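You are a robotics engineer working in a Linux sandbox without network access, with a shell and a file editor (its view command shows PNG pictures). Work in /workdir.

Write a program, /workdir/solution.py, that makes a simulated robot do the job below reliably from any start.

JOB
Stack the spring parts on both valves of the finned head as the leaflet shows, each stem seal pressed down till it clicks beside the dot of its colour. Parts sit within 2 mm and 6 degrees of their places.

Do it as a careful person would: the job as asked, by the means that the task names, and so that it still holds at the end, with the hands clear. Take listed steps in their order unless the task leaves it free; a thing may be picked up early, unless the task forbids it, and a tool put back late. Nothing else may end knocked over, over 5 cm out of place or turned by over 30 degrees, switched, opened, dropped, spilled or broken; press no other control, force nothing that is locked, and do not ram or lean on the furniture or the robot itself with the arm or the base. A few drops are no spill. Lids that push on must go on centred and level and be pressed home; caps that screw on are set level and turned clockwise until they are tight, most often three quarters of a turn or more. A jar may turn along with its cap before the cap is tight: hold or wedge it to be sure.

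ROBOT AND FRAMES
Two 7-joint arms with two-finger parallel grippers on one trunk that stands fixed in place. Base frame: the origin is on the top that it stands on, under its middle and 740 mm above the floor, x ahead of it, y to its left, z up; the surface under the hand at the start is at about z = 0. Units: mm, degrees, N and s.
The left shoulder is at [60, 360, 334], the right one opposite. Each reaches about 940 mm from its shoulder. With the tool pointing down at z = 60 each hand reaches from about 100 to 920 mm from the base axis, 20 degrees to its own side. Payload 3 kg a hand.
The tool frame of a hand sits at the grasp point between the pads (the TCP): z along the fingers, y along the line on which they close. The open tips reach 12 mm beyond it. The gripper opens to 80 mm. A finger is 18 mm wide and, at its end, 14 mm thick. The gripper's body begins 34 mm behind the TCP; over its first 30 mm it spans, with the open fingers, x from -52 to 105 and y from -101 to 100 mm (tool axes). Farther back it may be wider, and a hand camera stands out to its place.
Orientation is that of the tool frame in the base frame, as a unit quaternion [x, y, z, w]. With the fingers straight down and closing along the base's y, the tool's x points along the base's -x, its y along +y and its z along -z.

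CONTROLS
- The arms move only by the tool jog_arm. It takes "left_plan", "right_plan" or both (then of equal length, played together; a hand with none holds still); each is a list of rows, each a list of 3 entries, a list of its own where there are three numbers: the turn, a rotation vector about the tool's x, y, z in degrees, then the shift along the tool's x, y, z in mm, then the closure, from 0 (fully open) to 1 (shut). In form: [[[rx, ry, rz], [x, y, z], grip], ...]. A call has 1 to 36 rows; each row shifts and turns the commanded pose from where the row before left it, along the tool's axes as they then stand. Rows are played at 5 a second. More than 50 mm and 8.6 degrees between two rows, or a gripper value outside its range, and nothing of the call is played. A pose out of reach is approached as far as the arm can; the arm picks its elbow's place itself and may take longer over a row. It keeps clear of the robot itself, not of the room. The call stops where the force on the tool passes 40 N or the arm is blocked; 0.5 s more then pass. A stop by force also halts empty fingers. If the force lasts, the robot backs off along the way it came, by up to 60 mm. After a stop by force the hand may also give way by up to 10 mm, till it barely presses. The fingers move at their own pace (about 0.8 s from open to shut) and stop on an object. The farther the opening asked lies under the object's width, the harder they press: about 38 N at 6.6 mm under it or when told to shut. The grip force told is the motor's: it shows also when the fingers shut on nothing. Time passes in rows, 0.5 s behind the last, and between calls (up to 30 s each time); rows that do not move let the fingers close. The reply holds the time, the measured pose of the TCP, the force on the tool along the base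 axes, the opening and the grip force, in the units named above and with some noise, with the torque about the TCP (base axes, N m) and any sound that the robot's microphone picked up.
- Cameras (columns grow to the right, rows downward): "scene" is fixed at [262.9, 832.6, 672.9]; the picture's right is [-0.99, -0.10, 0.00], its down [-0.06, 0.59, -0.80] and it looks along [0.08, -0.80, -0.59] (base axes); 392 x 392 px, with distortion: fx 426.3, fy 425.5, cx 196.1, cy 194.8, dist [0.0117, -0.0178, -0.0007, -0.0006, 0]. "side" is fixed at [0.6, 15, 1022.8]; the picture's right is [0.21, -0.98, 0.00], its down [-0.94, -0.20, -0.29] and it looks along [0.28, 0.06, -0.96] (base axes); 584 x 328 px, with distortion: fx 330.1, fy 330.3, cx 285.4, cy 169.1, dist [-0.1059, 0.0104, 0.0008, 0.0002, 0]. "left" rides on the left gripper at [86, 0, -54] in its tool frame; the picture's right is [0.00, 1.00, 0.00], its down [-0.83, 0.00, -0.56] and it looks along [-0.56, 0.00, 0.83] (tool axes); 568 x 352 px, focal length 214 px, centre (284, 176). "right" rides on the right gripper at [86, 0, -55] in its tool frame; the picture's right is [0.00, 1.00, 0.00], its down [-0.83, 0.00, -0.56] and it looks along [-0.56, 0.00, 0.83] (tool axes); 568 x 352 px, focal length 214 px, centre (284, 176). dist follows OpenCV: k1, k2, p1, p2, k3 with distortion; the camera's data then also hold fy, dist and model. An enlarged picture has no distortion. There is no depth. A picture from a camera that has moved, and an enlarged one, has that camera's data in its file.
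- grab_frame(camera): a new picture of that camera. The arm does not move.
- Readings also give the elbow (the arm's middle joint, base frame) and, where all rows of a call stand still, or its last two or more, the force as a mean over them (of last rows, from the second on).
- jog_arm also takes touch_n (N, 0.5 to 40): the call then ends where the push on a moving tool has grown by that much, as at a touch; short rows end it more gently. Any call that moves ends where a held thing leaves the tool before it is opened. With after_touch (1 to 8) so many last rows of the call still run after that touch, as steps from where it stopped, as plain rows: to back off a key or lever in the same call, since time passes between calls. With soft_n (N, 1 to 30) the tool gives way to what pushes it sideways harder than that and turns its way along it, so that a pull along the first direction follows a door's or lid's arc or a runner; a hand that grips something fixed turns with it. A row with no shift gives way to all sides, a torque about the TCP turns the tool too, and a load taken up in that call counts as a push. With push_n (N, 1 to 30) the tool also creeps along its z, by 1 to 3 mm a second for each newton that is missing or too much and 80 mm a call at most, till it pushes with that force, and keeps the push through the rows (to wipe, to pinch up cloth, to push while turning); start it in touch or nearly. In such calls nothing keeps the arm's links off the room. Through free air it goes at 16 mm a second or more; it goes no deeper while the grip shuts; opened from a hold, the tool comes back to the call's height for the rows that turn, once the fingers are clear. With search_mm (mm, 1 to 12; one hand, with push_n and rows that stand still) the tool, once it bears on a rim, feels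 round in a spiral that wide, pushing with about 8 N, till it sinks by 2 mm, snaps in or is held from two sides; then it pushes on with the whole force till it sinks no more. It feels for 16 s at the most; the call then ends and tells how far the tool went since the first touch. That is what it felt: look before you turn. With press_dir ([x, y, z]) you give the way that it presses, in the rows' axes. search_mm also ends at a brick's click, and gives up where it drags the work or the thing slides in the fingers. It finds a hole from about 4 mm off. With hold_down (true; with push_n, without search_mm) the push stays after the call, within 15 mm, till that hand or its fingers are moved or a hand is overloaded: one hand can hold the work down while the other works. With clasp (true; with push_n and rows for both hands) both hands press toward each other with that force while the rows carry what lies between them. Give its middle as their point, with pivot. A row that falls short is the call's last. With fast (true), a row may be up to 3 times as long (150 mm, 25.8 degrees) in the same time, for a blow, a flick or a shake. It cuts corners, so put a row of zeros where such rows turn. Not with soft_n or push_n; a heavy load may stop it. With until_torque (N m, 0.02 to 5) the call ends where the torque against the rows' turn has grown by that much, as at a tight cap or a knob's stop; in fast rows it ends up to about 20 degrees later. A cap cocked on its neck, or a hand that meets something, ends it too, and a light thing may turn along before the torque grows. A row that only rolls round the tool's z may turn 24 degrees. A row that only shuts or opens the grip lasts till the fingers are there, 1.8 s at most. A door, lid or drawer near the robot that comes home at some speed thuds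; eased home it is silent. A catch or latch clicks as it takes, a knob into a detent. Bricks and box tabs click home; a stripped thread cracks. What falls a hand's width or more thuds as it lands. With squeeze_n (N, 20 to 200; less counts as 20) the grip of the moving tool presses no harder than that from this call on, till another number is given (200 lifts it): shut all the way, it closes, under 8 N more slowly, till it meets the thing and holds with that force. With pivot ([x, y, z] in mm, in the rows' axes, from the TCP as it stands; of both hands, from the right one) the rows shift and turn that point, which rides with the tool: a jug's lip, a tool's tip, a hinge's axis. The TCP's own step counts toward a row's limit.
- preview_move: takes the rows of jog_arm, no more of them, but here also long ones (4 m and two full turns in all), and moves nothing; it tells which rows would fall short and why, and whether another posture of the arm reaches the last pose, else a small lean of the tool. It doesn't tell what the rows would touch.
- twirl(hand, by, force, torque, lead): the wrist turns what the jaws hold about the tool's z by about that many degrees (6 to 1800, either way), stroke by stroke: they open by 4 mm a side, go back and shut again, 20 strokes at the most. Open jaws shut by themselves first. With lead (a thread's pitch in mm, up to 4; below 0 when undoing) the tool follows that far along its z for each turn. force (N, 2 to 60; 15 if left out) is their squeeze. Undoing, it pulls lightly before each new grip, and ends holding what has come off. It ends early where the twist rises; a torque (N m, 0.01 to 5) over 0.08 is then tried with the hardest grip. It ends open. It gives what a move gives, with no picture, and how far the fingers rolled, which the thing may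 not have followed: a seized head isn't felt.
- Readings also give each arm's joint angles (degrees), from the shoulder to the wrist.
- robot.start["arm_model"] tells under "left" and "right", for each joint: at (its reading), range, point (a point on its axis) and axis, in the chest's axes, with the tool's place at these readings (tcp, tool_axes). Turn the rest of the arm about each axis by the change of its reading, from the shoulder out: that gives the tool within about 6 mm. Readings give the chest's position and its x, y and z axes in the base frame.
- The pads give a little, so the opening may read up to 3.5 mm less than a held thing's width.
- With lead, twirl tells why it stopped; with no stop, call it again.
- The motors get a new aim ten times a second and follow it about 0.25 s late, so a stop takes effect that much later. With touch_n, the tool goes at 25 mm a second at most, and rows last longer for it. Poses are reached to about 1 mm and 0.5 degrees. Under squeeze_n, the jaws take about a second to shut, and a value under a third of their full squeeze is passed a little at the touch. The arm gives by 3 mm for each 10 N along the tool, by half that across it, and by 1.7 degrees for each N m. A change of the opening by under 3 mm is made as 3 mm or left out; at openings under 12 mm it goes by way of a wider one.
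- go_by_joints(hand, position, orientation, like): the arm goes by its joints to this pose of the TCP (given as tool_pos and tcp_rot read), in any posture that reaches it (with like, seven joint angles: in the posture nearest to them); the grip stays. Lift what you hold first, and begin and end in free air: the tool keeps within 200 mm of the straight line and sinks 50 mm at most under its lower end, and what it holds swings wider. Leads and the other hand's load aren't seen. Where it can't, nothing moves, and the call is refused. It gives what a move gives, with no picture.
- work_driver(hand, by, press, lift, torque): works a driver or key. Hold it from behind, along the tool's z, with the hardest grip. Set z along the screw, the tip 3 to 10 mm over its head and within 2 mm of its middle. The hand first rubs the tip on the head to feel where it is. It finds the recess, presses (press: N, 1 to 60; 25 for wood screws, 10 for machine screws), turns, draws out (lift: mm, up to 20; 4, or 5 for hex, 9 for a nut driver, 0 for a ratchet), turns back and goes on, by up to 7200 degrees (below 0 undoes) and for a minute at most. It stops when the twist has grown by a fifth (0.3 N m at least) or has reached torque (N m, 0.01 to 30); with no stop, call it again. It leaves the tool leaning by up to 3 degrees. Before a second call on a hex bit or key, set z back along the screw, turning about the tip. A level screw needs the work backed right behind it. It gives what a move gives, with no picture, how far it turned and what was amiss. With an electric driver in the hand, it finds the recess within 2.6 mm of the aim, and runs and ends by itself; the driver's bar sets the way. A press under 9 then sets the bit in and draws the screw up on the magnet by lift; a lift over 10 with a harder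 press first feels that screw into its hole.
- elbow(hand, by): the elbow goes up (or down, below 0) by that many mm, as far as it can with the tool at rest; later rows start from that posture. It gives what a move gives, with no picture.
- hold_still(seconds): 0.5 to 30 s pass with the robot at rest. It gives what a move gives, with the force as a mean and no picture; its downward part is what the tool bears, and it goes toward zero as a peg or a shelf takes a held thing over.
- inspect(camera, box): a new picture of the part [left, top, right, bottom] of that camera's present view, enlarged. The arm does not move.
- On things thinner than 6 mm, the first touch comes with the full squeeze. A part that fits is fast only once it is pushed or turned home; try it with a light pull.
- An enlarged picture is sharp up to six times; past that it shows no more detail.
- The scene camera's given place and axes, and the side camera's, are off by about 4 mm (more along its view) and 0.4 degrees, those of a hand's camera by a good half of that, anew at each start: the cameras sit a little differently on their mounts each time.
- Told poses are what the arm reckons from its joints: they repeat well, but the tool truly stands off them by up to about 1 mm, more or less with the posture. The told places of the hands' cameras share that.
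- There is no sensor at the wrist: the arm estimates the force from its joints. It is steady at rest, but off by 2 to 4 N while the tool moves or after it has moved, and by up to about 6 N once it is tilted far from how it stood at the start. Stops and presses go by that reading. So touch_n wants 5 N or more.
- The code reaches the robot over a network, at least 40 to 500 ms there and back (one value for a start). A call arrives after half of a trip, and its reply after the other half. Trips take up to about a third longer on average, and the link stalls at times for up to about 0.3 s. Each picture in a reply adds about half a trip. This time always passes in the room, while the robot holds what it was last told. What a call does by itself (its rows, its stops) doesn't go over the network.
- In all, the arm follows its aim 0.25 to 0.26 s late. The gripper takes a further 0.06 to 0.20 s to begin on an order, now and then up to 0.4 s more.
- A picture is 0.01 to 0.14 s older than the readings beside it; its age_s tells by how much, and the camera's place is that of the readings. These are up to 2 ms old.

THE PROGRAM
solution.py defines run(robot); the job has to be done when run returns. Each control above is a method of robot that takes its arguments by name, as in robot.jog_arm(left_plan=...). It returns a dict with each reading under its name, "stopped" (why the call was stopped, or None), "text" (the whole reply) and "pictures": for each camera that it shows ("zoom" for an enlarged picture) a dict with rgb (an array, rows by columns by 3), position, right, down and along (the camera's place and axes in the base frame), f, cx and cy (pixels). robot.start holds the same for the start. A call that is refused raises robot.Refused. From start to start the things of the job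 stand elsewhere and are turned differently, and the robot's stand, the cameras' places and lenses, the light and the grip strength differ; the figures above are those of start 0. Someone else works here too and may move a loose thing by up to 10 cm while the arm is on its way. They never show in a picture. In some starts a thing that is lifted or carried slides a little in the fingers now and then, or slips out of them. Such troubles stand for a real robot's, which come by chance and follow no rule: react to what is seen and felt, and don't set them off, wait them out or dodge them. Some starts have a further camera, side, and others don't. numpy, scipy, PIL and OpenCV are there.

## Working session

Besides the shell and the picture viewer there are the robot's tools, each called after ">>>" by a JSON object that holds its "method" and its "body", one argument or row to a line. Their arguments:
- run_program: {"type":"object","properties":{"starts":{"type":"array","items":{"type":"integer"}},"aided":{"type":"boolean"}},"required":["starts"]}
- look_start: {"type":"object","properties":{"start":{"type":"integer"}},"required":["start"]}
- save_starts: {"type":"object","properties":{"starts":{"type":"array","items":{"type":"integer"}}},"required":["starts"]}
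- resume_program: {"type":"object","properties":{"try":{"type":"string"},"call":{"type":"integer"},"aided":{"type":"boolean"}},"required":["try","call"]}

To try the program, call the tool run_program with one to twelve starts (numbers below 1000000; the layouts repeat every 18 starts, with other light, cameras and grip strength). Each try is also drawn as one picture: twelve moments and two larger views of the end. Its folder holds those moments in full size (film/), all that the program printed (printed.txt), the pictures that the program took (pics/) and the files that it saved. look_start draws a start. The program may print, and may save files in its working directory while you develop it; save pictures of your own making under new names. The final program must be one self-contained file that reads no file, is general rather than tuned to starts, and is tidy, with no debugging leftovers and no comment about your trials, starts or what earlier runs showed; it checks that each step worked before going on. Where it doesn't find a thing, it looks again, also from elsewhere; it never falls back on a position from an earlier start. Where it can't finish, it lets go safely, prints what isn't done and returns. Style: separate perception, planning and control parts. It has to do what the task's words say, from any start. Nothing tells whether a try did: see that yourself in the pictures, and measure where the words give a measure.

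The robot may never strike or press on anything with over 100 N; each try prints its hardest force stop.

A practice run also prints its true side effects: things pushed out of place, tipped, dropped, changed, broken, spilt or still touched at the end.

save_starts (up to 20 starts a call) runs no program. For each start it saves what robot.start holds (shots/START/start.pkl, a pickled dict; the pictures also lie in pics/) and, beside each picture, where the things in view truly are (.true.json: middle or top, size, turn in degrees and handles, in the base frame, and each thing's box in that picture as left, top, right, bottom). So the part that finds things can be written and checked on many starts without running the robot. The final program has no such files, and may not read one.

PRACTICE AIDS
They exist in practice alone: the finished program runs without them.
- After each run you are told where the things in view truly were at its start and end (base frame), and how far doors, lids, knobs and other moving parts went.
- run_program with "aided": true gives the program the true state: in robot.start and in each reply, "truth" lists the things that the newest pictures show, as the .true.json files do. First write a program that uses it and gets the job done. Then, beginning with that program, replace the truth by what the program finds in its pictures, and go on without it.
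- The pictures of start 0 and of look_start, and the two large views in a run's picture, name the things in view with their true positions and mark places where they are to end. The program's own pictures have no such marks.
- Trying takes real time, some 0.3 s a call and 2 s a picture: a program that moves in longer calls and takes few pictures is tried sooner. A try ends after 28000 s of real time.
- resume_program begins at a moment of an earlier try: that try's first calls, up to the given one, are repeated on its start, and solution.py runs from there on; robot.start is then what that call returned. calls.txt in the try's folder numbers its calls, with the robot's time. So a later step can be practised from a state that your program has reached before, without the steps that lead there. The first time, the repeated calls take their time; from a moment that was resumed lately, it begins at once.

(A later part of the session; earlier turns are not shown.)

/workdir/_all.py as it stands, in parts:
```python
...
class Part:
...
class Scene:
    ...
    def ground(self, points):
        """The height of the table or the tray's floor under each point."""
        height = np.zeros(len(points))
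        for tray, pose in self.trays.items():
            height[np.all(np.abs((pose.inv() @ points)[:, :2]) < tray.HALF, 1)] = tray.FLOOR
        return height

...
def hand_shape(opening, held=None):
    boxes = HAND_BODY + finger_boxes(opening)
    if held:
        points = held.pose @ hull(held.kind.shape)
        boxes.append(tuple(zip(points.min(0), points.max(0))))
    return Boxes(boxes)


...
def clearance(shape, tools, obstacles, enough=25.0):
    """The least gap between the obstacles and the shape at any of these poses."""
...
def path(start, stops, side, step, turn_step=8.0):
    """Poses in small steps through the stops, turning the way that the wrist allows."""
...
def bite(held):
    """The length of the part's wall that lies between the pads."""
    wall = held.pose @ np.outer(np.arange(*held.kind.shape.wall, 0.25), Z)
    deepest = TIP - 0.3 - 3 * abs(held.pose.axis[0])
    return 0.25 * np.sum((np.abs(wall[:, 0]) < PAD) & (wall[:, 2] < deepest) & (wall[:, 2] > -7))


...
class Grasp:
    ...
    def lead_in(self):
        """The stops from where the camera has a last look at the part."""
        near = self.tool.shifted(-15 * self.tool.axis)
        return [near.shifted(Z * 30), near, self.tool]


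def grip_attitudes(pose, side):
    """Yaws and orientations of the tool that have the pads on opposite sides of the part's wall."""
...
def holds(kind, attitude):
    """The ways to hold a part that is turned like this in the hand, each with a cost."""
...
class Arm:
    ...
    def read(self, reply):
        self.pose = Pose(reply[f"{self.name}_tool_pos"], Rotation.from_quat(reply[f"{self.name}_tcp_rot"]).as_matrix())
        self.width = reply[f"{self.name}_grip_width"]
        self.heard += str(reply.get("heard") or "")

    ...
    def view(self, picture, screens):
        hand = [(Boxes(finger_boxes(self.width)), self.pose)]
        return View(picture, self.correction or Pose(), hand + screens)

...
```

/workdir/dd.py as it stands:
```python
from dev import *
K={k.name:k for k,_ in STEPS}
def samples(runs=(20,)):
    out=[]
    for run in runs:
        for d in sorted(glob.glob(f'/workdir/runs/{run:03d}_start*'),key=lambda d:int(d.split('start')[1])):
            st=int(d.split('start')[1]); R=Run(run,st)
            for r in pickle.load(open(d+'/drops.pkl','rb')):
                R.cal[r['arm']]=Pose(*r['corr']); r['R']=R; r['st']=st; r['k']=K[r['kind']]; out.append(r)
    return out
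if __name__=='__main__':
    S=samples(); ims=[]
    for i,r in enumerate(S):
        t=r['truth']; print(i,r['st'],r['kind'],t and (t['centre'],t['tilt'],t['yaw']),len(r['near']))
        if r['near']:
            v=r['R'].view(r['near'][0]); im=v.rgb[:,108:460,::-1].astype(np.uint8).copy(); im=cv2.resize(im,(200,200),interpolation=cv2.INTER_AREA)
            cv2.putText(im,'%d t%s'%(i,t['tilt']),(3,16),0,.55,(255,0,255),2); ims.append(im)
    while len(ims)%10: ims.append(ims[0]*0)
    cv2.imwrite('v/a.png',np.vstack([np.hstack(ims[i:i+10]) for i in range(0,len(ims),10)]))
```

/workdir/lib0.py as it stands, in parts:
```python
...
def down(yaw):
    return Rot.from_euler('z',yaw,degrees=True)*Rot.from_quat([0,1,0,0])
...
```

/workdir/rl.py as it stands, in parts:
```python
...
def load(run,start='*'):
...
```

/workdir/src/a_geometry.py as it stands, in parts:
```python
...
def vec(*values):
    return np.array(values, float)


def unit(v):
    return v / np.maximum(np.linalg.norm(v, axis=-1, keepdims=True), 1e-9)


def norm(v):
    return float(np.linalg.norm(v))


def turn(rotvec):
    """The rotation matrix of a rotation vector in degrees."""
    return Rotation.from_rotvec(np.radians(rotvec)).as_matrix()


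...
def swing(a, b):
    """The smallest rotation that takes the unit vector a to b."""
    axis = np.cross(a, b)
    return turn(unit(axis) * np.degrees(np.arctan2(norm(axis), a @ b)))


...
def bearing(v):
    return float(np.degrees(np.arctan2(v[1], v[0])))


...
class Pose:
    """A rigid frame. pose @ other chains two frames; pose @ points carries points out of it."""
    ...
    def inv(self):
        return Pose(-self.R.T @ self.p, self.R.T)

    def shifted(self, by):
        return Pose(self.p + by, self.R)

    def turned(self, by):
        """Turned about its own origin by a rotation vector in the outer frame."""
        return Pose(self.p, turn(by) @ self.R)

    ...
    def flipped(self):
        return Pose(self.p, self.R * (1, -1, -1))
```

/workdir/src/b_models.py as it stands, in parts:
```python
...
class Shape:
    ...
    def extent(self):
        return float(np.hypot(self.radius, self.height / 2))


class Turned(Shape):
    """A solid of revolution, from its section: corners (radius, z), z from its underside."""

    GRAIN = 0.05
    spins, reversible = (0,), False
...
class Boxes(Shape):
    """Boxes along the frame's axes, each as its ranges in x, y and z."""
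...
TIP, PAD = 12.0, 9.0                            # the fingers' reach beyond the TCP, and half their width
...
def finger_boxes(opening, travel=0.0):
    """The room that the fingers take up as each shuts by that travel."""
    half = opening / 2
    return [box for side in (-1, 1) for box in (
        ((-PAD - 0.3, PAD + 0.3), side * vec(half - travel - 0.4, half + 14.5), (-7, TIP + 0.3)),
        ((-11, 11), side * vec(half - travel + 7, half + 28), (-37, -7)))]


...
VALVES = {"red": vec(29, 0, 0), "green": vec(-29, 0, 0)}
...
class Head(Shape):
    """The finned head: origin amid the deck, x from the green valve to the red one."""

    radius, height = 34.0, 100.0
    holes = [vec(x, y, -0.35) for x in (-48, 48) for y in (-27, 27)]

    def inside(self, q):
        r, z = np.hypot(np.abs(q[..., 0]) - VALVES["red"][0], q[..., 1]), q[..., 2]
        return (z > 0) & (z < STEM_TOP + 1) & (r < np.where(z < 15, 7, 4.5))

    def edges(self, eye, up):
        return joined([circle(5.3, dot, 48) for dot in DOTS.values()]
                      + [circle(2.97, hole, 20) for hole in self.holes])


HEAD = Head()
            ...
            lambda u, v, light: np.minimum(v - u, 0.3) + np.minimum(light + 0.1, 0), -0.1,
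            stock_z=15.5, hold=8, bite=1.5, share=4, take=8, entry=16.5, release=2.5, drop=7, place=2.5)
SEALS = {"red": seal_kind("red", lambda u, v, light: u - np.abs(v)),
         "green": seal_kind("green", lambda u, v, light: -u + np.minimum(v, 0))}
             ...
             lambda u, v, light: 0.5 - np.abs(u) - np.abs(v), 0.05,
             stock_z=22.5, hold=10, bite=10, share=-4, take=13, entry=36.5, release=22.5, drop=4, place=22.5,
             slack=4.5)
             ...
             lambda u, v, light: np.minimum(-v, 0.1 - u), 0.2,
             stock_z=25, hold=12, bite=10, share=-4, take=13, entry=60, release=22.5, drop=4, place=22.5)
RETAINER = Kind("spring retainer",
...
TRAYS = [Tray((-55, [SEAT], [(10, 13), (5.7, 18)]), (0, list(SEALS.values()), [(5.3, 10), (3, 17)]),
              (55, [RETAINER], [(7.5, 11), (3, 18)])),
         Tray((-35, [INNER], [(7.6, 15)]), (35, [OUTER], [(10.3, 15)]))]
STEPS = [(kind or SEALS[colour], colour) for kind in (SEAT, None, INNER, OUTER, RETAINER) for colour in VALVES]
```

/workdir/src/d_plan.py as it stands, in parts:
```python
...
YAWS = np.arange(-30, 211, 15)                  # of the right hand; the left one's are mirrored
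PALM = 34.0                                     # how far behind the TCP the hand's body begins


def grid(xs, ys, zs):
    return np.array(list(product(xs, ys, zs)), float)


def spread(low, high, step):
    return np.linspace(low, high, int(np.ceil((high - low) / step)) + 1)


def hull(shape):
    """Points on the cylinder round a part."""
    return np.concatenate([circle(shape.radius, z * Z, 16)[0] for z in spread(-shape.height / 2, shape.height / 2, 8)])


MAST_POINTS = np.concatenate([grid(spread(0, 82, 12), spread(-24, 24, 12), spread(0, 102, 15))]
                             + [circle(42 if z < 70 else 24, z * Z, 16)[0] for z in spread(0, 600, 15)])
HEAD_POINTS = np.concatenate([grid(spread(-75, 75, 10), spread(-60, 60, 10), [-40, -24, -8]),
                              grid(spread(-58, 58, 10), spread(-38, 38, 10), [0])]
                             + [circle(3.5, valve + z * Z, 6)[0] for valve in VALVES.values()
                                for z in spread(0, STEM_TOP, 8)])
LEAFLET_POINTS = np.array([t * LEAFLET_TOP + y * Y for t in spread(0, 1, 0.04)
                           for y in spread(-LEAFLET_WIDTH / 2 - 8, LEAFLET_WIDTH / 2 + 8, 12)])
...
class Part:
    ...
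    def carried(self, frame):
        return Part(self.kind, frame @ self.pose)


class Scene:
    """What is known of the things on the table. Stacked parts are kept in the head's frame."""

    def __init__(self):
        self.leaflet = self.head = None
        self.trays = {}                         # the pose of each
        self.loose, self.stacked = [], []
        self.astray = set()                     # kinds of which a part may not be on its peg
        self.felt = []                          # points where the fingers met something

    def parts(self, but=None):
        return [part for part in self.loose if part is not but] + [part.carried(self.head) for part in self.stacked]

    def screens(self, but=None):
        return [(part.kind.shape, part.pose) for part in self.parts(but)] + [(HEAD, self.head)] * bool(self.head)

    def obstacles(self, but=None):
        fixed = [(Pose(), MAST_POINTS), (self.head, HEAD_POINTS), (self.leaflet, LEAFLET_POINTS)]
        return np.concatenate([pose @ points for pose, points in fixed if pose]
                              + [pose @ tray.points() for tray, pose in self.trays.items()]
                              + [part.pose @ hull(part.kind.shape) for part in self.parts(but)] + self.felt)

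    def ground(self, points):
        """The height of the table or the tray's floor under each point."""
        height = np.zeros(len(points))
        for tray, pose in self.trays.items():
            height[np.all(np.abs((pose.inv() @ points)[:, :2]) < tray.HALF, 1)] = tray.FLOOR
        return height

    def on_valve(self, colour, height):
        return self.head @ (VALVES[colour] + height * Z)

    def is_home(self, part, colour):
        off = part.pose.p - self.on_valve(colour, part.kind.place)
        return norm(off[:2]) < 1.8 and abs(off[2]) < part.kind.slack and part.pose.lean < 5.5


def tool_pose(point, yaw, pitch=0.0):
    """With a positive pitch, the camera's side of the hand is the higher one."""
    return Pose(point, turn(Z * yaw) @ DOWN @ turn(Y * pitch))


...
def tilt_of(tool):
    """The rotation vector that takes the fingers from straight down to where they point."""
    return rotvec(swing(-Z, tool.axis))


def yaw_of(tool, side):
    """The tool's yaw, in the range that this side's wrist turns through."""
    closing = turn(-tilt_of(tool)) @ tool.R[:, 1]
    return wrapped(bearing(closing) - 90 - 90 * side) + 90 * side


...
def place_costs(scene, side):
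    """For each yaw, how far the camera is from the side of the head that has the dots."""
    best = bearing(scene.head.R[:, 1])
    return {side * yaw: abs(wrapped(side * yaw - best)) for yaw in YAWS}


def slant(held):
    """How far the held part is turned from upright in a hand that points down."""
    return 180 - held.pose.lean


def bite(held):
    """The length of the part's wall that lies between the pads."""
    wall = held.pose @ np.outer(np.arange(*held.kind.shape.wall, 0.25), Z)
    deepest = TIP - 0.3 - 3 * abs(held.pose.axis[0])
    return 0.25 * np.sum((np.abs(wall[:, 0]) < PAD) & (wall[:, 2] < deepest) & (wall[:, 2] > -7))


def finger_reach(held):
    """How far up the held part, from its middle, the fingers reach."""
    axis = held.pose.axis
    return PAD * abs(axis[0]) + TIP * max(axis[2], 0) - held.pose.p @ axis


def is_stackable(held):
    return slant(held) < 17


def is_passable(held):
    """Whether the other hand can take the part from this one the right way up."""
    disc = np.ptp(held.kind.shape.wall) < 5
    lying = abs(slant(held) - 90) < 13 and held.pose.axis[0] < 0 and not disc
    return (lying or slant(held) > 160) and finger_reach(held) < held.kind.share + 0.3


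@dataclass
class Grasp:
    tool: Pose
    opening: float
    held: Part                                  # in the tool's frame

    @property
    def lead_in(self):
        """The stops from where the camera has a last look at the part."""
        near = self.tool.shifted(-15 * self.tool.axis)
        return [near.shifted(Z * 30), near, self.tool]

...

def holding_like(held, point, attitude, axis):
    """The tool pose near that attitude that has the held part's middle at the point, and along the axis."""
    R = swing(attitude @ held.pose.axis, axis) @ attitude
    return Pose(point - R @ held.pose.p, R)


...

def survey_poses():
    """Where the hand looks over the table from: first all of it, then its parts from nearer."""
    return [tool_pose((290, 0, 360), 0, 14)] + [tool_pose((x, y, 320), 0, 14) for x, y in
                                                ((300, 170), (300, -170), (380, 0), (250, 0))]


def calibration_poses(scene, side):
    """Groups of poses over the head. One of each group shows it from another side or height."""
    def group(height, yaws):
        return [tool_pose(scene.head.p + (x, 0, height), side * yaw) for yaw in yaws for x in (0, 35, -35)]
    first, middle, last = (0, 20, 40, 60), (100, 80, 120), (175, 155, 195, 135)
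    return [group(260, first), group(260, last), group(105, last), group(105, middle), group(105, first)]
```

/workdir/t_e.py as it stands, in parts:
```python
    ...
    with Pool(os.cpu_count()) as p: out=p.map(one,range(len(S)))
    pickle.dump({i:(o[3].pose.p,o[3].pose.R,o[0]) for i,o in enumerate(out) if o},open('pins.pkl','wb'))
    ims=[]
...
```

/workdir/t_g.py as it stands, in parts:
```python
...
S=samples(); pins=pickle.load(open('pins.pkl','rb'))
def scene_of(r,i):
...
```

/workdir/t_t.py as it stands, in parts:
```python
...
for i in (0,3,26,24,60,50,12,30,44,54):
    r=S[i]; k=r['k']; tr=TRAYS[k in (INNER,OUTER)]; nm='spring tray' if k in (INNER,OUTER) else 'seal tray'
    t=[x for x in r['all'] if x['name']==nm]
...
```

```bash
cd /workdir && cat > t_g2.py <<'EOF'
from t_g import *
import sys
from collections import Counter
for i in [int(a) for a in sys.argv[1:]]:
    r=S[i]; sc,part=scene_of(r,i); kind=part.kind; width=2*kind.shape.radius
    side=1 if r['arm']=='right' else -1
    obstacles = sc.obstacles(but=part)
    d=np.linalg.norm(obstacles-part.pose.p,axis=1)
    C=Counter(); best=(-99,)
    for yaw,R in grip_attitudes(part.pose,side):
        pose, up = part.pose, -R[:, 2] if abs(R[:, 2] @ part.pose.axis) > 0.25 else -R[:, 0]
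        if kind.shape.reversible and pose.axis @ up < 0: pose = pose.flipped()
        for (cost, held), travel in product(holds(kind, R.T @ pose.R), (3,)):
            shape, tool = hand_shape(width + 2 * travel), pose @ held.pose.inv()
            corners = tool @ shape.corners
            tool = tool.shifted(-tool.axis * max((sc.ground(corners) + 0.1 - corners[:, 2]).max() / -R[2, 2], 0))
            grasp = Grasp(tool, width + 2 * travel, Part(kind, tool.inv() @ pose))
            b=bite(grasp.held)
            if b<kind.bite: C['bite %.1f'%b]+=1; continue
            gap = clearance(shape, path(tool, grasp.lead_in[1::-1], side, 15) + [tool], obstacles, 12)
            if gap<=1.2: C['gap']+=1; best=max(best,(gap,yaw)); continue
            C['shut' if clearance(Boxes(finger_boxes(grasp.opening, travel - 1.5)), [tool], obstacles, 1) <= 0 else 'ok']+=1
    print(i,kind.name,part.pose.p,'lean %.0f'%part.pose.lean,'truth',r['truth']['centre'],'ground',sc.ground(part.pose.p[None]),'nearest %.0f'%d.min(),obstacles[d.argmin()],dict(C),best)
EOF
python t_g2.py 0 7 22 24 28 30 31 41 47 52 55 57 60 43 44 58 59
cat > t_g3.py <<'EOF'
from t_g import *
import sys
ims=[]
for i in [int(a) for a in sys.argv[1:]]:
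    r=S[i]; 
    for n in r['near']:
        v=r['R'].view(n); im=v.rgb[:,108:460,::-1].astype(np.uint8).copy(); im=cv2.resize(im,(200,200),interpolation=cv2.INTER_AREA)
        cv2.putText(im,'%d'%i,(3,16),0,.55,(255,0,255),2); ims.append(im)
while len(ims)%6: ims.append(ims[0]*0)
cv2.imwrite('v/a.png',np.vstack([np.hstack(ims[i:i+6]) for i in range(0,len(ims),6)]))
EOF
python t_g3.py 0 7 22 24 28 30 31 41 47 52 55 57 60 43 44
```

```text
0 spring seat [211.47 175.96  13.24] lean 20 truth [211.0, 176.0, 13.0] ground [5.] nearest 4 [212. 173.  10.] {'bite 0.0': 296, 'bite 1.2': 11, 'bite 1.0': 5, 'bite 0.2': 4, 'gap': 26, 'bite 0.8': 8, 'bite 0.5': 2} (np.float64(0.532846701499718), np.int64(105))
7 spring seat [314.86 100.74   2.96] lean 1 truth [315.0, 101.0, 3.0] ground [0.] nearest 21 [314.5 120.   10. ] {'bite 0.0': 526, 'gap': 6, 'bite 0.2': 12} (np.float64(-8.286963715567383), np.int64(105))
22 green stem seal [246.75 218.66  13.77] lean 28 truth [247.0, 218.0, 14.0] ground [5.] nearest 10 [238. 218.  10.] {'gap': 77, 'bite 1.5': 27, 'bite 0.0': 87, 'bite 3.2': 6, 'bite 2.8': 7, 'bite 2.5': 6, 'bite 1.8': 13, 'bite 0.8': 6, 'bite 2.0': 11, 'bite 3.0': 6, 'bite 2.2': 4, 'bite 1.2': 3, 'bite 1.0': 3} (np.float64(0.7435542085734745), np.int64(210))
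24 red stem seal [309.22 183.34  13.  ] lean 113 truth [309.0, 183.0, 12.0] ground [5.] nearest 24 [324.17 164.24  13.  ] {'gap': 66, 'bite 3.0': 2, 'bite 2.2': 2, 'bite 1.2': 1, 'bite 2.0': 2, 'bite 1.8': 2, 'bite 0.0': 12, 'bite 0.8': 1} (np.float64(0.17281705263696878), np.int64(75))
28 inner spring [ 340.65 -195.95   16.2 ] lean 91 truth [341.0, -196.0, 16.0] ground [5.] nearest 18 [ 340.32 -213.85   15.  ] {'gap': 76, 'bite 5.2': 1, 'bite 6.5': 2, 'bite 5.5': 2, 'bite 4.8': 3, 'bite 4.5': 3, 'bite 8.5': 1} (np.float64(0.9261292522075841), np.int64(-165))
30 outer spring [ 359.2  -213.55   19.63] lean 90 truth [360.0, -214.0, 20.0] ground [5.] nearest 15 [ 346.27 -219.85   15.  ] {'gap': 34, 'bite 9.2': 1, 'bite 9.5': 1, 'bite 7.2': 1, 'bite 9.8': 1, 'bite 4.0': 2, 'bite 2.8': 3, 'bite 8.2': 1} (np.float64(0.9169601482181626), np.int64(-75))
31 green stem seal [255.54  32.25  14.08] lean 28 truth [255.0, 32.0, 14.0] ground [5.] nearest 10 [256.  23.  10.] {'gap': 71, 'bite 1.5': 22, 'bite 0.0': 60, 'bite 3.0': 6, 'bite 1.8': 12, 'bite 2.2': 5, 'bite 2.0': 9, 'bite 2.5': 1, 'bite 2.8': 1, 'bite 3.2': 2, 'bite 0.8': 3} (np.float64(-2.0622147378338704), np.int64(105))
41 red stem seal [294.34 136.63  11.54] lean 115 truth [295.0, 136.0, 12.0] ground [5.] nearest 14 [294.5 123.   10. ] {'gap': 58, 'bite 2.8': 2, 'bite 2.0': 2, 'bite 0.0': 22, 'bite 1.8': 4} (np.float64(-0.5794296509495389), np.int64(120))
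47 red stem seal [300.04  98.8    8.03] lean 89 truth [299.0, 98.0, 7.0] ground [0.] nearest 21 [299.5 120.   10. ] {'gap': 28, 'bite 0.5': 1, 'bite 3.2': 1, 'bite 0.0': 1, 'bite 2.2': 1} (np.float64(0.4398058229125077), np.int64(120))
52 spring seat [245.2  128.43  11.11] lean 17 truth [244.0, 129.0, 12.0] ground [5.] nearest 6 [244.5 123.   10. ] {'bite 0.0': 516, 'gap': 9, 'bite 1.0': 5, 'bite 1.2': 6, 'bite 0.5': 2, 'bite 0.2': 6} (np.float64(0.2382308729126983), np.int64(90))
55 inner spring [ 240.27 -206.41   15.89] lean 89 truth [240.0, -207.0, 16.0] ground [5.] nearest 12 [ 228.83 -209.07   15.  ] {'gap': 76, 'bite 7.8': 2, 'bite 5.8': 2, 'bite 6.2': 2, 'bite 4.5': 2, 'bite 4.8': 4} (np.float64(-1.0785627920580403), np.int64(-90))
57 spring seat [209.68 151.79   2.97] lean 0 truth [210.0, 152.0, 3.0] ground [0.] nearest 21 [209.94 171.81  10.  ] {'bite 0.0': 520, 'gap': 8, 'bite 0.5': 16} (np.float64(-3.5126858320749683), np.int64(105))
60 spring retainer [209.81 202.98  13.36] lean 39 truth [210.0, 203.0, 13.0] ground [5.] nearest 9 [218.74 202.83  13.  ] {'gap': 92, 'bite 1.2': 10, 'bite 0.0': 66, 'bite 1.0': 18, 'bite 0.8': 6} (np.float64(0.2936902607295142), np.int64(15))
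43 inner spring [ 308.67 -181.36   24.22] lean 0 truth [309.0, -181.0, 23.0] ground [5.] nearest 4 [ 308.23 -177.26   25.95] {'gap': 522, 'ok': 22} (np.float64(1.046956625653372), np.int64(-60))
44 outer spring [ 305.04 -251.     24.84] lean 0 truth [305.0, -251.0, 25.0] ground [5.] nearest 8 [ 302.65 -245.03   28.84] {'gap': 465, 'bite 8.5': 6, 'bite 8.8': 11, 'shut': 24, 'ok': 38} (np.float64(1.0146968289615543), np.int64(-105))
58 green stem seal [185.48  57.7    6.42] lean 1 truth [186.0, 57.0, 6.0] ground [0.] nearest 25 [205.39  48.07  18.  ] {'gap': 171, 'bite 2.0': 17, 'bite 0.0': 136, 'bite 1.8': 36, 'bite 1.5': 75, 'bite 3.0': 22, 'bite 1.2': 18, 'ok': 1, 'bite 2.8': 30, 'bite 1.0': 24, 'bite 3.2': 14} (np.float64(1.0528962541069546), np.int64(-15))
59 red stem seal [249.42 206.15  11.73] lean 0 truth [250.0, 206.0, 11.0] ground [5.] nearest 11 [238.04 206.32  13.  ] {'gap': 230, 'bite 2.0': 49, 'bite 0.0': 136, 'bite 1.8': 34, 'bite 1.5': 85, 'ok': 8, 'bite 2.2': 2} (np.float64(0.809059154883748), np.int64(165))
```

View /workdir/v/a.png

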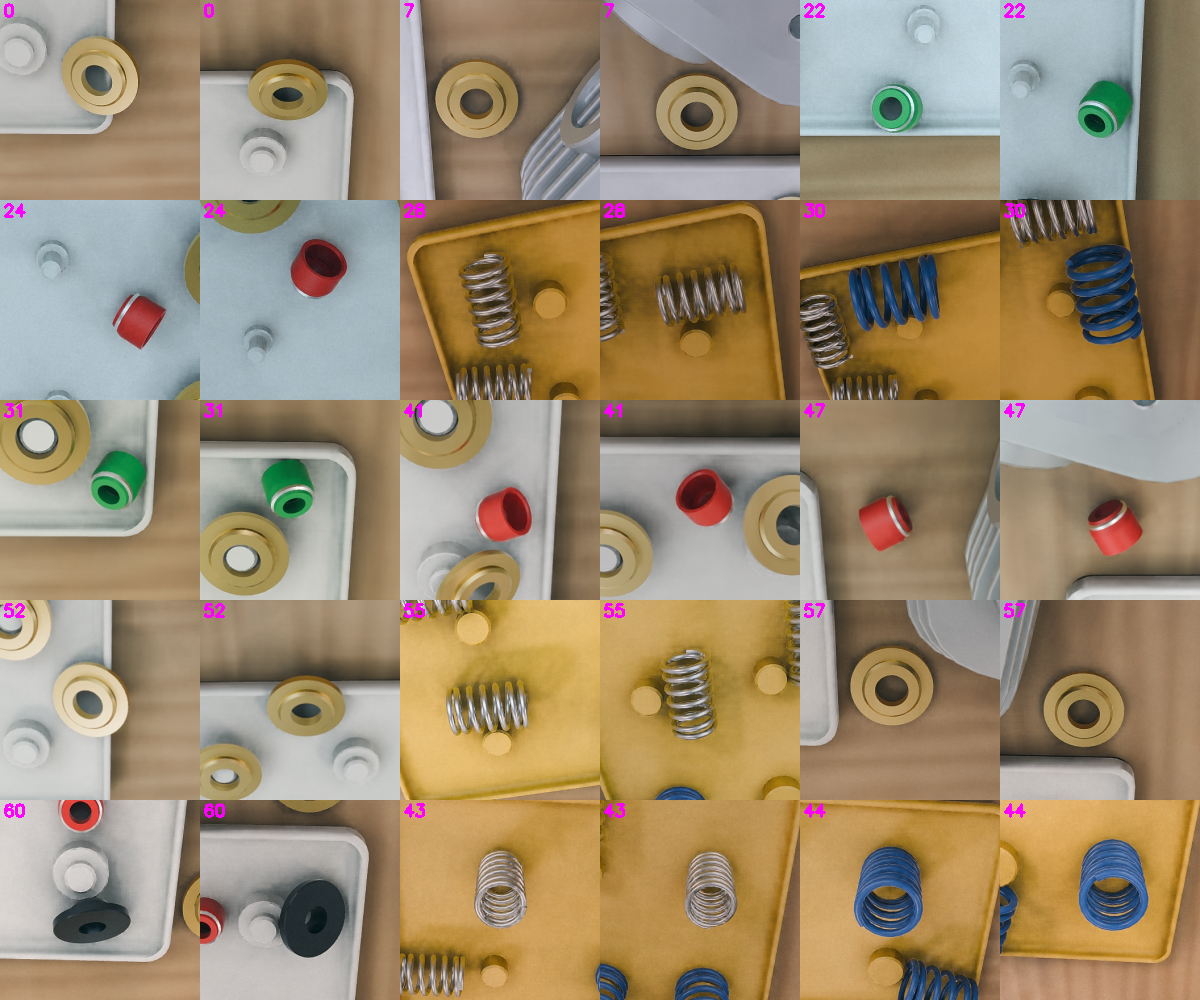

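```bash
cd /workdir && python - <<'EOF'
import re
p='src/d_plan.py'; s=open(p).read()

a=s.index('class Scene:'); b=s.index('def tool_pose')
s=s[:a]+'''class Scene:
    """What is known of the things on the table. Stacked parts are kept in the head's frame."""

    def __init__(self):
        self.leaflet = self.head = None
        self.trays = {}                         # the pose of each
        self.loose, self.stacked = [], []
        self.handled = {}                       # for each kind that was reached for, where such a part was last
        self.tried = []                         # the tool's poses in the grasps of this step

    def of_kind(self, kind):
        """The loose parts of this kind, the nearest to the head first."""
        return sorted((part for part in self.loose if part.kind is kind),
                      key=lambda part: norm(part.pose.p - self.head.p))

    def parts(self, but=None):
        return [part for part in self.loose if part is not but] + [part.carried(self.head) for part in self.stacked]

    def screens(self, but=None):
        return [(part.kind.shape, part.pose) for part in self.parts(but)] + [(HEAD, self.head)] * bool(self.head)

    def obstacles(self, but=None):
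        """Points on all things but the trays."""
        fixed = [(Pose(), MAST_POINTS), (self.head, HEAD_POINTS), (self.leaflet, LEAFLET_POINTS)]
        return np.concatenate([pose @ points for pose, points in fixed if pose]
                              + [part.pose @ hull(part.kind.shape) for part in self.parts(but)])

    def tray_points(self):
        return np.concatenate([np.zeros((0, 3))] + [pose @ tray.points() for tray, pose in self.trays.items()])

    def ground(self, points):
        """The height of the table or the tray's floor under each point."""
        height = np.zeros(len(points))
        for tray, pose in self.trays.items():
            height[np.all(np.abs((pose.inv() @ points)[:, :2]) < tray.HALF, 1)] = tray.FLOOR
        return height

    def on_valve(self, colour, height):
        return self.head @ (VALVES[colour] + height * Z)

    def is_home(self, part, colour):
        off = part.pose.p - self.on_valve(colour, part.kind.place)
        return norm(off[:2]) < 1.8 and abs(off[2]) < part.kind.slack and part.pose.lean < 5.5


'''+s[b:]

a=s.index('def slant(held)'); b=s.index('def holding_like')
s=s[:a]+'''def slant(held):
    """How far the held part is turned from upright in a hand that points down."""
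    return 180 - held.pose.lean


def bite(held):
    """The length of the part's wall that lies between the pads."""
    wall = held.pose @ np.outer(np.arange(*held.kind.shape.wall, 0.25), Z)
    deepest = TIP - 3 * held.pose.axis[0] ** 2
    return 0.25 * np.sum((np.abs(wall[:, 0]) < PAD - 0.5) & (wall[:, 2] < deepest) & (wall[:, 2] > -7))


def finger_reach(held):
    """How far up the held part, from its middle, the fingers reach."""
    axis = held.pose.axis
    return PAD * abs(axis[0]) + TIP * max(axis[2], 0) - held.pose.p @ axis


def is_stackable(held):
    return slant(held) < 17


def is_passable(held):
    """Whether the other hand can take the part from this one the right way up."""
    lying = abs(slant(held) - 90) < 13 and held.pose.axis[0] < 0 and not held.kind.shape.is_flat
    return (lying or slant(held) > 160) and finger_reach(held) < held.kind.share + 0.3


def resting_slant(held):
    """How the held part can be left on the table: upright (0), else lying (90) or upside down (180)."""
    shape = held.kind.shape
    if slant(held) < MOST_PITCH + 0.75 * bearing((shape.height / 2, shape.radius)):
        return 0
    return 90 if slant(held) < 135 and not shape.is_flat else 180


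def detour(held):
    """The cost of what has to be done before a part that is held like this can be stacked."""
    if is_stackable(held):
        return 20 * slant(held)
    if is_passable(held):
        return 1100 + 20 * min(abs(slant(held) - 90), 180 - slant(held))
    return 2200 if resting_slant(held) else 700 + 10 * slant(held)


@dataclass
class Grasp:
    tool: Pose
    opening: float
    held: Part                                  # in the tool's frame

    @property
    def lead_in(self):
        """The stops from where the camera has a last look at the part."""
        near = self.tool.shifted(-15 * self.tool.axis)
        return [near.shifted(Z * 30), near, self.tool]


def grip_attitudes(pose, side):
    """Orientations of the tool that have the pads on opposite sides of the part's wall."""
    for yaw in side * YAWS:
        level = tool_pose(pose.p, yaw).R
        askew = level[:, 1] @ pose.axis
        closing = unit(level[:, 1] - askew * pose.axis)
        if abs(askew) < 0.14 + 0.2 * pose.axis[2] ** 2:
            for pitch in (0, 8, -8, 16, -16, 24, -24, 32):
                yield swing(level[:, 1], closing) @ level @ turn(Y * pitch)


def holds(kind, attitude):
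    """The ways to hold a part that is turned like this in the hand, each with a cost."""
    if kind.shape.reversible and attitude[2, 2] + 0.25 * np.sign(attitude[0, 2]) > 0:
        attitude = attitude * (1, -1, -1)
    for back in (0, 2, -2, 4, -4, 7):
        centred = Part(kind, Pose(Z * (kind.hold * abs(attitude[2, 2]) + back), attitude))
        to_share = centred.pose.axis * (finger_reach(centred) - kind.share)
        for cost, shift in [(1, to_share)] * (slant(centred) > 75) + [(40 * abs(x), X * x) for x in ASIDE]:
            held = centred.carried(Pose(shift))
            if bite(held) >= kind.bite:
                yield detour(held) + 60 * abs(back) + cost, held


def grasp_of(scene, part, R, held, travel):
    """The grasp with the tool turned like R and the part held like that, or as deep as the ground allows."""
    opening = 2 * (part.kind.shape.radius + travel)
    corners = Pose(part.pose.p - R @ held.pose.p, R) @ hand_shape(opening).corners
    held = held.carried(Pose(Z * max((scene.ground(corners) - 0.5 - corners[:, 2]).max() / -R[2, 2], 0)))
    return Grasp(Pose(part.pose.p - R @ held.pose.p, R), opening, held)


def crowding(grasp, groups, side):
    """A cost for how near the hand comes to each group of obstacles; infinite if it would touch one."""
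    tools = path(grasp.tool, grasp.lead_in[1::-1], side, 15) + [grasp.tool]
    shutting = Boxes(finger_boxes(grasp.opening, grasp.opening / 2 - grasp.held.kind.shape.radius - 1.5))
    gaps = [min(clearance(hand_shape(grasp.opening), tools, points, 12),
                clearance(shutting, [grasp.tool], points, 12) + 1) for points in groups]
    return sum(300 / (gap + 0.5) for gap in gaps) if min(gaps) > 0.3 else np.inf


def grasps(scene, part, side):
    """Grasps of the part where it lies, the best first. Those that have failed cost more."""
    groups = [points[np.linalg.norm(points - part.pose.p, axis=1) < 330]
              for points in (scene.obstacles(but=part), scene.tray_points())]
    costs = place_costs(scene, side)
    options = []
    for number, R in enumerate(grip_attitudes(part.pose, side)):
        tool = Pose(part.pose.p, R)
        failures = sum(norm(old.p - tool.p) < 25 and abs(old.R[:, 1] @ R[:, 1]) > 0.95 for old in scene.tried)
        effort = abs(yaw_of(tool, side) - min(costs, key=costs.get)) + 5 * norm(tilt_of(tool)) + 150 * failures
        options += [(effort + cost + tight, number, R, held, travel) for cost, held in holds(part.kind, R.T @ part.pose.R)
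                    for travel, tight in ((6, 0), (3, 120), (2, 300))]
    best = {}
    for cost, number, R, held, travel in sorted(options, key=lambda option: option[0]):
        least = best[number][0] if number in best else np.inf
        if cost + 50 < least and len(best) < 40:
            grasp = grasp_of(scene, part, R, held, travel)
            cost += crowding(grasp, groups, side) if bite(grasp.held) >= part.kind.bite else np.inf
            if cost < least:
                best[number] = cost, grasp
    return [grasp for _, grasp in sorted(best.values(), key=lambda option: option[0])]


'''+s[b:]
s=s.replace('''PALM = 34.0                                     # how far behind the TCP the hand's body begins
''','''PALM = 34.0                                     # how far behind the TCP the hand's body begins
ASIDE = (0, 6, -6, 12, -12, 17, -17)            # how far off the pads' middle a part may be held
MOST_PITCH = 28                                 # of a hand that sets a part down
''')
a=s.index('def survey_poses')
s=s[:a]+'''def resting_places(scene, held, side):
    """Tool poses that have the held part on a free patch of the table, the best first."""
    obstacles = np.concatenate([scene.obstacles(), scene.tray_points()])
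    spots = grid(spread(200, 440, 20), spread(-400, 400, 20), [0])
    needed = np.where(obstacles[:, 2] < 22, 45, 115)
    room = np.array([(np.linalg.norm((obstacles - spot)[:, :2], axis=1) - needed).min() for spot in spots])
    costs = np.linalg.norm(spots - (320, 100 * side, 0), axis=1) - 12 * np.minimum(room, 15)
    pitch = np.sign(held.pose.axis[0]) * np.clip(slant(held) - resting_slant(held), -MOST_PITCH, MOST_PITCH)
    shape = hand_shape(2 * held.kind.shape.radius + 8)
    points = np.concatenate([shape.corners, held.pose @ hull(held.kind.shape)])
    for spot, yaw in product(spots[np.argsort(costs)[:40:4]], (0, 180 * side)):
        tool = tool_pose(spot, yaw, pitch)
        tool = tool.shifted(-Z * (tool @ points)[:, 2].min())
        if clearance(shape, [tool, tool.shifted(Z * 25)], obstacles) > 6:
            yield tool


def meetings(held, side):
    """Poses of this hand and of the other one at which the other can take the held part upright."""
    lying = slant(held) < 135
    lean, yaws = (45, {1: 90, -1: 90}) if lying else (90, {1: -25, -1: 65})
    for point in (vec(340, 0, 260), vec(320, 0, 300), vec(380, 0, 380)):
        give, take = (tool_pose(point, s * yaws[s]).turned(X * s * lean) for s in (side, -side))
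        yield holding_like(held, point, give.R, -take.axis), take.shifted(-take.axis * held.kind.take)


'''+s[a:]
s=s.replace('''def calibration_poses''','''def close_up_poses(spot, side):
    """Two groups of poses over the spot. One of each shows what lies there from another side."""
    return [[tool_pose((spot[0], spot[1], max(135, spot[2] + 90)), side * yaw) for yaw in yaws]
            for yaws in ((180, 135, 90), (90, 45, 0, -30))]


def calibration_poses''')
open(p,'w').write(s)

p='src/b_models.py'; s=open(p).read()
s=s.replace('''        return float(np.hypot(self.radius, self.height / 2))

''','''        return float(np.hypot(self.radius, self.height / 2))

    @property
    def is_flat(self):
        return self.height < self.radius

''')
s=s.replace("place=2.5)\nSEALS","place=2.5)\nSEALS").replace("stock_z=15.5, hold=8, bite=1.5","stock_z=15.5, hold=8, bite=1.2").replace("hold=10, bite=10,","hold=10, bite=8,").replace("hold=12, bite=10,","hold=12, bite=8,")
open(p,'w').write(s)
EOF
cat > t_g.py <<'EOF'
from dd import *
import time
from multiprocessing import Pool
S=samples(); pins=pickle.load(open('pins.pkl','rb'))
def scene_of(r,i):
    sc=Scene(); sc.head=Pose(*r['head']); sc.leaflet=Pose(*r['leaflet']); k=r['k']
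    h=[x for x in r['all'] if x['name']=='finned head']
    if h and norm(np.array(h[0]['centre'])[:2]-sc.head.p[:2])>5: sc.head=Pose((*h[0]['centre'][:2],58),turn(Z*h[0]['yaw']))
    order=[kk for kk,_ in STEPS]
    sc.loose=[Part(K[n],Pose(p,R)) for n,p,R in r['loose'] if order.index(K[n])>=order.index(k)]
    for tr,nm,f in ((TRAYS[0],'seal tray',180),(TRAYS[1],'spring tray',0)):
        t=[x for q in S if q['st']==r['st'] for x in q['all'] if x['name']==nm]
        if t: sc.trays[tr]=Pose((*t[0]['centre'][:2],0),turn(Z*(t[0]['yaw']+f)))
    part=Part(k,Pose(*pins[i][:2])); sc.loose=[q for q in sc.loose if norm(q.pose.p-part.pose.p)>8]; sc.loose.append(part); return sc,part
def one(i):
    r=S[i]
    sc,part=scene_of(r,i); t=time.time(); o=[]
    for side in ((1,-1) if r['arm']=='right' else (-1,1)):
        g=grasps(sc,part,side)
        if not g: o.append('NONE'); continue
        h=g[0].held
        o.append('%2d %s th%3.0f lean%2.0f op%d at%s b%.1f cr%.0f'%(len(g),'stack' if is_stackable(h) else 'pass ' if is_passable(h) else 'down%d'%resting_slant(h),slant(h),norm(tilt_of(g[0].tool)),g[0].opening-2*part.kind.shape.radius+.1,h.pose.p[::2].round().astype(int),bite(h),crowding(g[0],[sc.obstacles(part),sc.tray_points()],side)))
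        break
    return ' '.join([str(i),r['kind'][-8:],'%3d'%part.pose.lean,' | '.join(o),'%.1fs'%(time.time()-t)])
if __name__=='__main__':
    with Pool(2) as p: print('\n'.join(p.map(one,sorted(pins))))
EOF
OMP_NUM_THREADS=1 python t_g.py
```

```text
0 ing seat  19 13 stack th  9 lean12 op12 at[ 0 11] b1.2 cr218 1.9s
1 tem seal   0 40 stack th  0 lean 0 op12 at[0 8] b6.5 cr59 0.7s
3 tem seal   0 40 stack th  0 lean 0 op12 at[0 8] b6.5 cr90 3.2s
4 retainer  22 40 stack th  2 lean24 op12 at[ 0 10] b2.5 cr61 0.2s
5 retainer   0 40 stack th  0 lean 0 op12 at[ 0 10] b2.5 cr94 0.2s
6 ing seat  31 16 down0 th 31 lean 3 op12 at[0 7] b2.5 cr193 1.9s
7 ing seat   0 NONE |  2 stack th 16 lean16 op12 at[ 6 10] b1.8 cr126 3.0s
8 tem seal 176 40 pass  th177 lean 1 op12 at[ 0 14] b4.5 cr104 0.3s
9 retainer  20 40 stack th  4 lean18 op12 at[ 0 12] b2.5 cr66 0.3s
10 r spring  90  7 pass  th 89 lean 0 op12 at[-13   0] b15.5 cr164 0.2s
11 r spring  90  4 down90 th 57 lean32 op12 at[0 5] b18.2 cr50 1.5s
12 r spring  89  8 pass  th 90 lean 0 op12 at[-13   4] b15.5 cr134 0.1s
13 ing seat 157  7 down180 th134 lean24 op12 at[-5 10] b2.5 cr90 3.9s
14 tem seal   2 40 stack th  0 lean 2 op12 at[0 8] b6.5 cr98 0.2s
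15 retainer  48 13 stack th 16 lean32 op12 at[ 0 12] b2.5 cr188 0.5s
16 retainer  24 40 stack th  0 lean24 op12 at[ 0 10] b2.5 cr90 0.2s
17 tem seal  46 15 down0 th 30 lean16 op12 at[0 7] b7.5 cr103 0.1s
18 ing seat  33 23 down0 th 31 lean11 op12 at[0 8] b2.5 cr75 2.2s
19 r spring   0 40 stack th  1 lean 0 op12 at[ 0 12] b19.2 cr53 0.2s
20 r spring   1 40 stack th  2 lean 1 op12 at[ 0 10] b19.2 cr62 0.2s
22 tem seal  27 28 stack th  3 lean25 op12 at[-6 10] b4.5 cr137 2.6s
23 retainer   0 40 stack th  0 lean 0 op12 at[ 0 10] b2.5 cr105 0.2s
24 tem seal 113 16 down90 th113 lean 4 op12 at[6 6] b5.0 cr76 0.5s
25 ing seat   0 40 stack th  0 lean 0 op12 at[0 8] b2.5 cr160 0.3s
26 ing seat  33 18 down0 th 32 lean 8 op12 at[0 7] b2.5 cr78 1.4s
27 r spring  83  5 pass  th 97 lean 0 op12 at[-14   7] b12.5 cr227 0.6s
28 r spring  91  5 pass  th 89 lean 0 op12 at[-13   7] b13.0 cr256 2.4s
29 r spring  90  6 pass  th 90 lean 0 op12 at[-13   0] b15.5 cr95 0.5s
30 r spring  89  7 pass  th 82 lean 8 op12 at[-13   0] b15.5 cr373 0.5s
31 tem seal  27 NONE | NONE 5.7s
32 retainer  36 30 stack th 13 lean24 op12 at[ 0 10] b2.5 cr100 0.1s
33 tem seal  15 40 stack th  0 lean16 op12 at[0 8] b6.5 cr88 0.2s
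34 retainer   8 40 stack th  0 lean 9 op12 at[ 0 10] b2.5 cr87 0.8s
35 ing seat  34 11 down0 th 34 lean 2 op12 at[0 7] b2.5 cr136 1.4s
36 r spring   0 40 stack th  0 lean 0 op12 at[ 0 12] b19.2 cr52 0.3s
37 r spring   0 40 stack th  0 lean 0 op12 at[ 0 12] b19.2 cr52 0.2s
38 ing seat  32 10 down0 th 41 lean 8 op12 at[0 8] b2.5 cr284 2.1s
39 ing seat  10 40 stack th  0 lean10 op12 at[0 8] b2.5 cr87 0.2s
40 tem seal  17 40 stack th  0 lean18 op12 at[0 8] b6.2 cr90 0.2s
41 tem seal 115 NONE | NONE 3.1s
42 retainer  12 40 stack th  4 lean 8 op12 at[ 0 12] b2.5 cr231 1.7s
43 r spring   0 40 stack th  0 lean 0 op12 at[ 0 10] b19.2 cr55 0.2s
44 r spring   0 33 stack th  0 lean 0 op12 at[ 0 12] b19.2 cr184 8.4s
45 r spring  80 16 pass  th100 lean 1 op12 at[-14   4] b11.5 cr192 0.4s
46 r spring   0 40 stack th  0 lean 0 op12 at[ 0 12] b19.2 cr52 0.2s
47 tem seal  88  2 down90 th121 lean32 op12 at[0 8] b8.5 cr373 0.9s
48 tem seal   0 40 stack th  0 lean 1 op12 at[0 8] b6.5 cr105 0.3s
49 retainer   0 40 stack th  0 lean 0 op12 at[ 0 10] b2.5 cr90 0.2s
50 retainer   2 40 stack th  2 lean 0 op12 at[ 0 10] b2.5 cr65 3.0s
51 ing seat  11 40 stack th  1 lean11 op12 at[0 8] b2.5 cr70 0.2s
52 ing seat  17  5 stack th 15 lean32 op12 at[ 0 10] b1.5 cr152 1.6s
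54 r spring  89  5 pass  th 90 lean 0 op12 at[-13   7] b13.0 cr176 1.0s
55 r spring  89 10 pass  th 89 lean 0 op12 at[-17   1] b9.0 cr181 1.7s
56 r spring   0 40 stack th  0 lean 0 op12 at[ 0 12] b19.2 cr53 0.2s
57 ing seat   0 NONE | NONE 3.8s
58 tem seal   1  4 stack th  9 lean 8 op12 at[ 0 10] b4.5 cr114 9.5s
59 tem seal   0 20 stack th  0 lean 0 op6 at[-6  8] b6.5 cr172 8.4s
60 retainer  39 14 stack th  7 lean32 op12 at[-6 12] b2.5 cr159 3.2s
61 ing seat   9 40 stack th  1 lean10 op12 at[0 8] b2.5 cr105 0.5s
62 retainer   0 40 stack th  0 lean 0 op12 at[ 0 10] b2.5 cr115 1.4s
```

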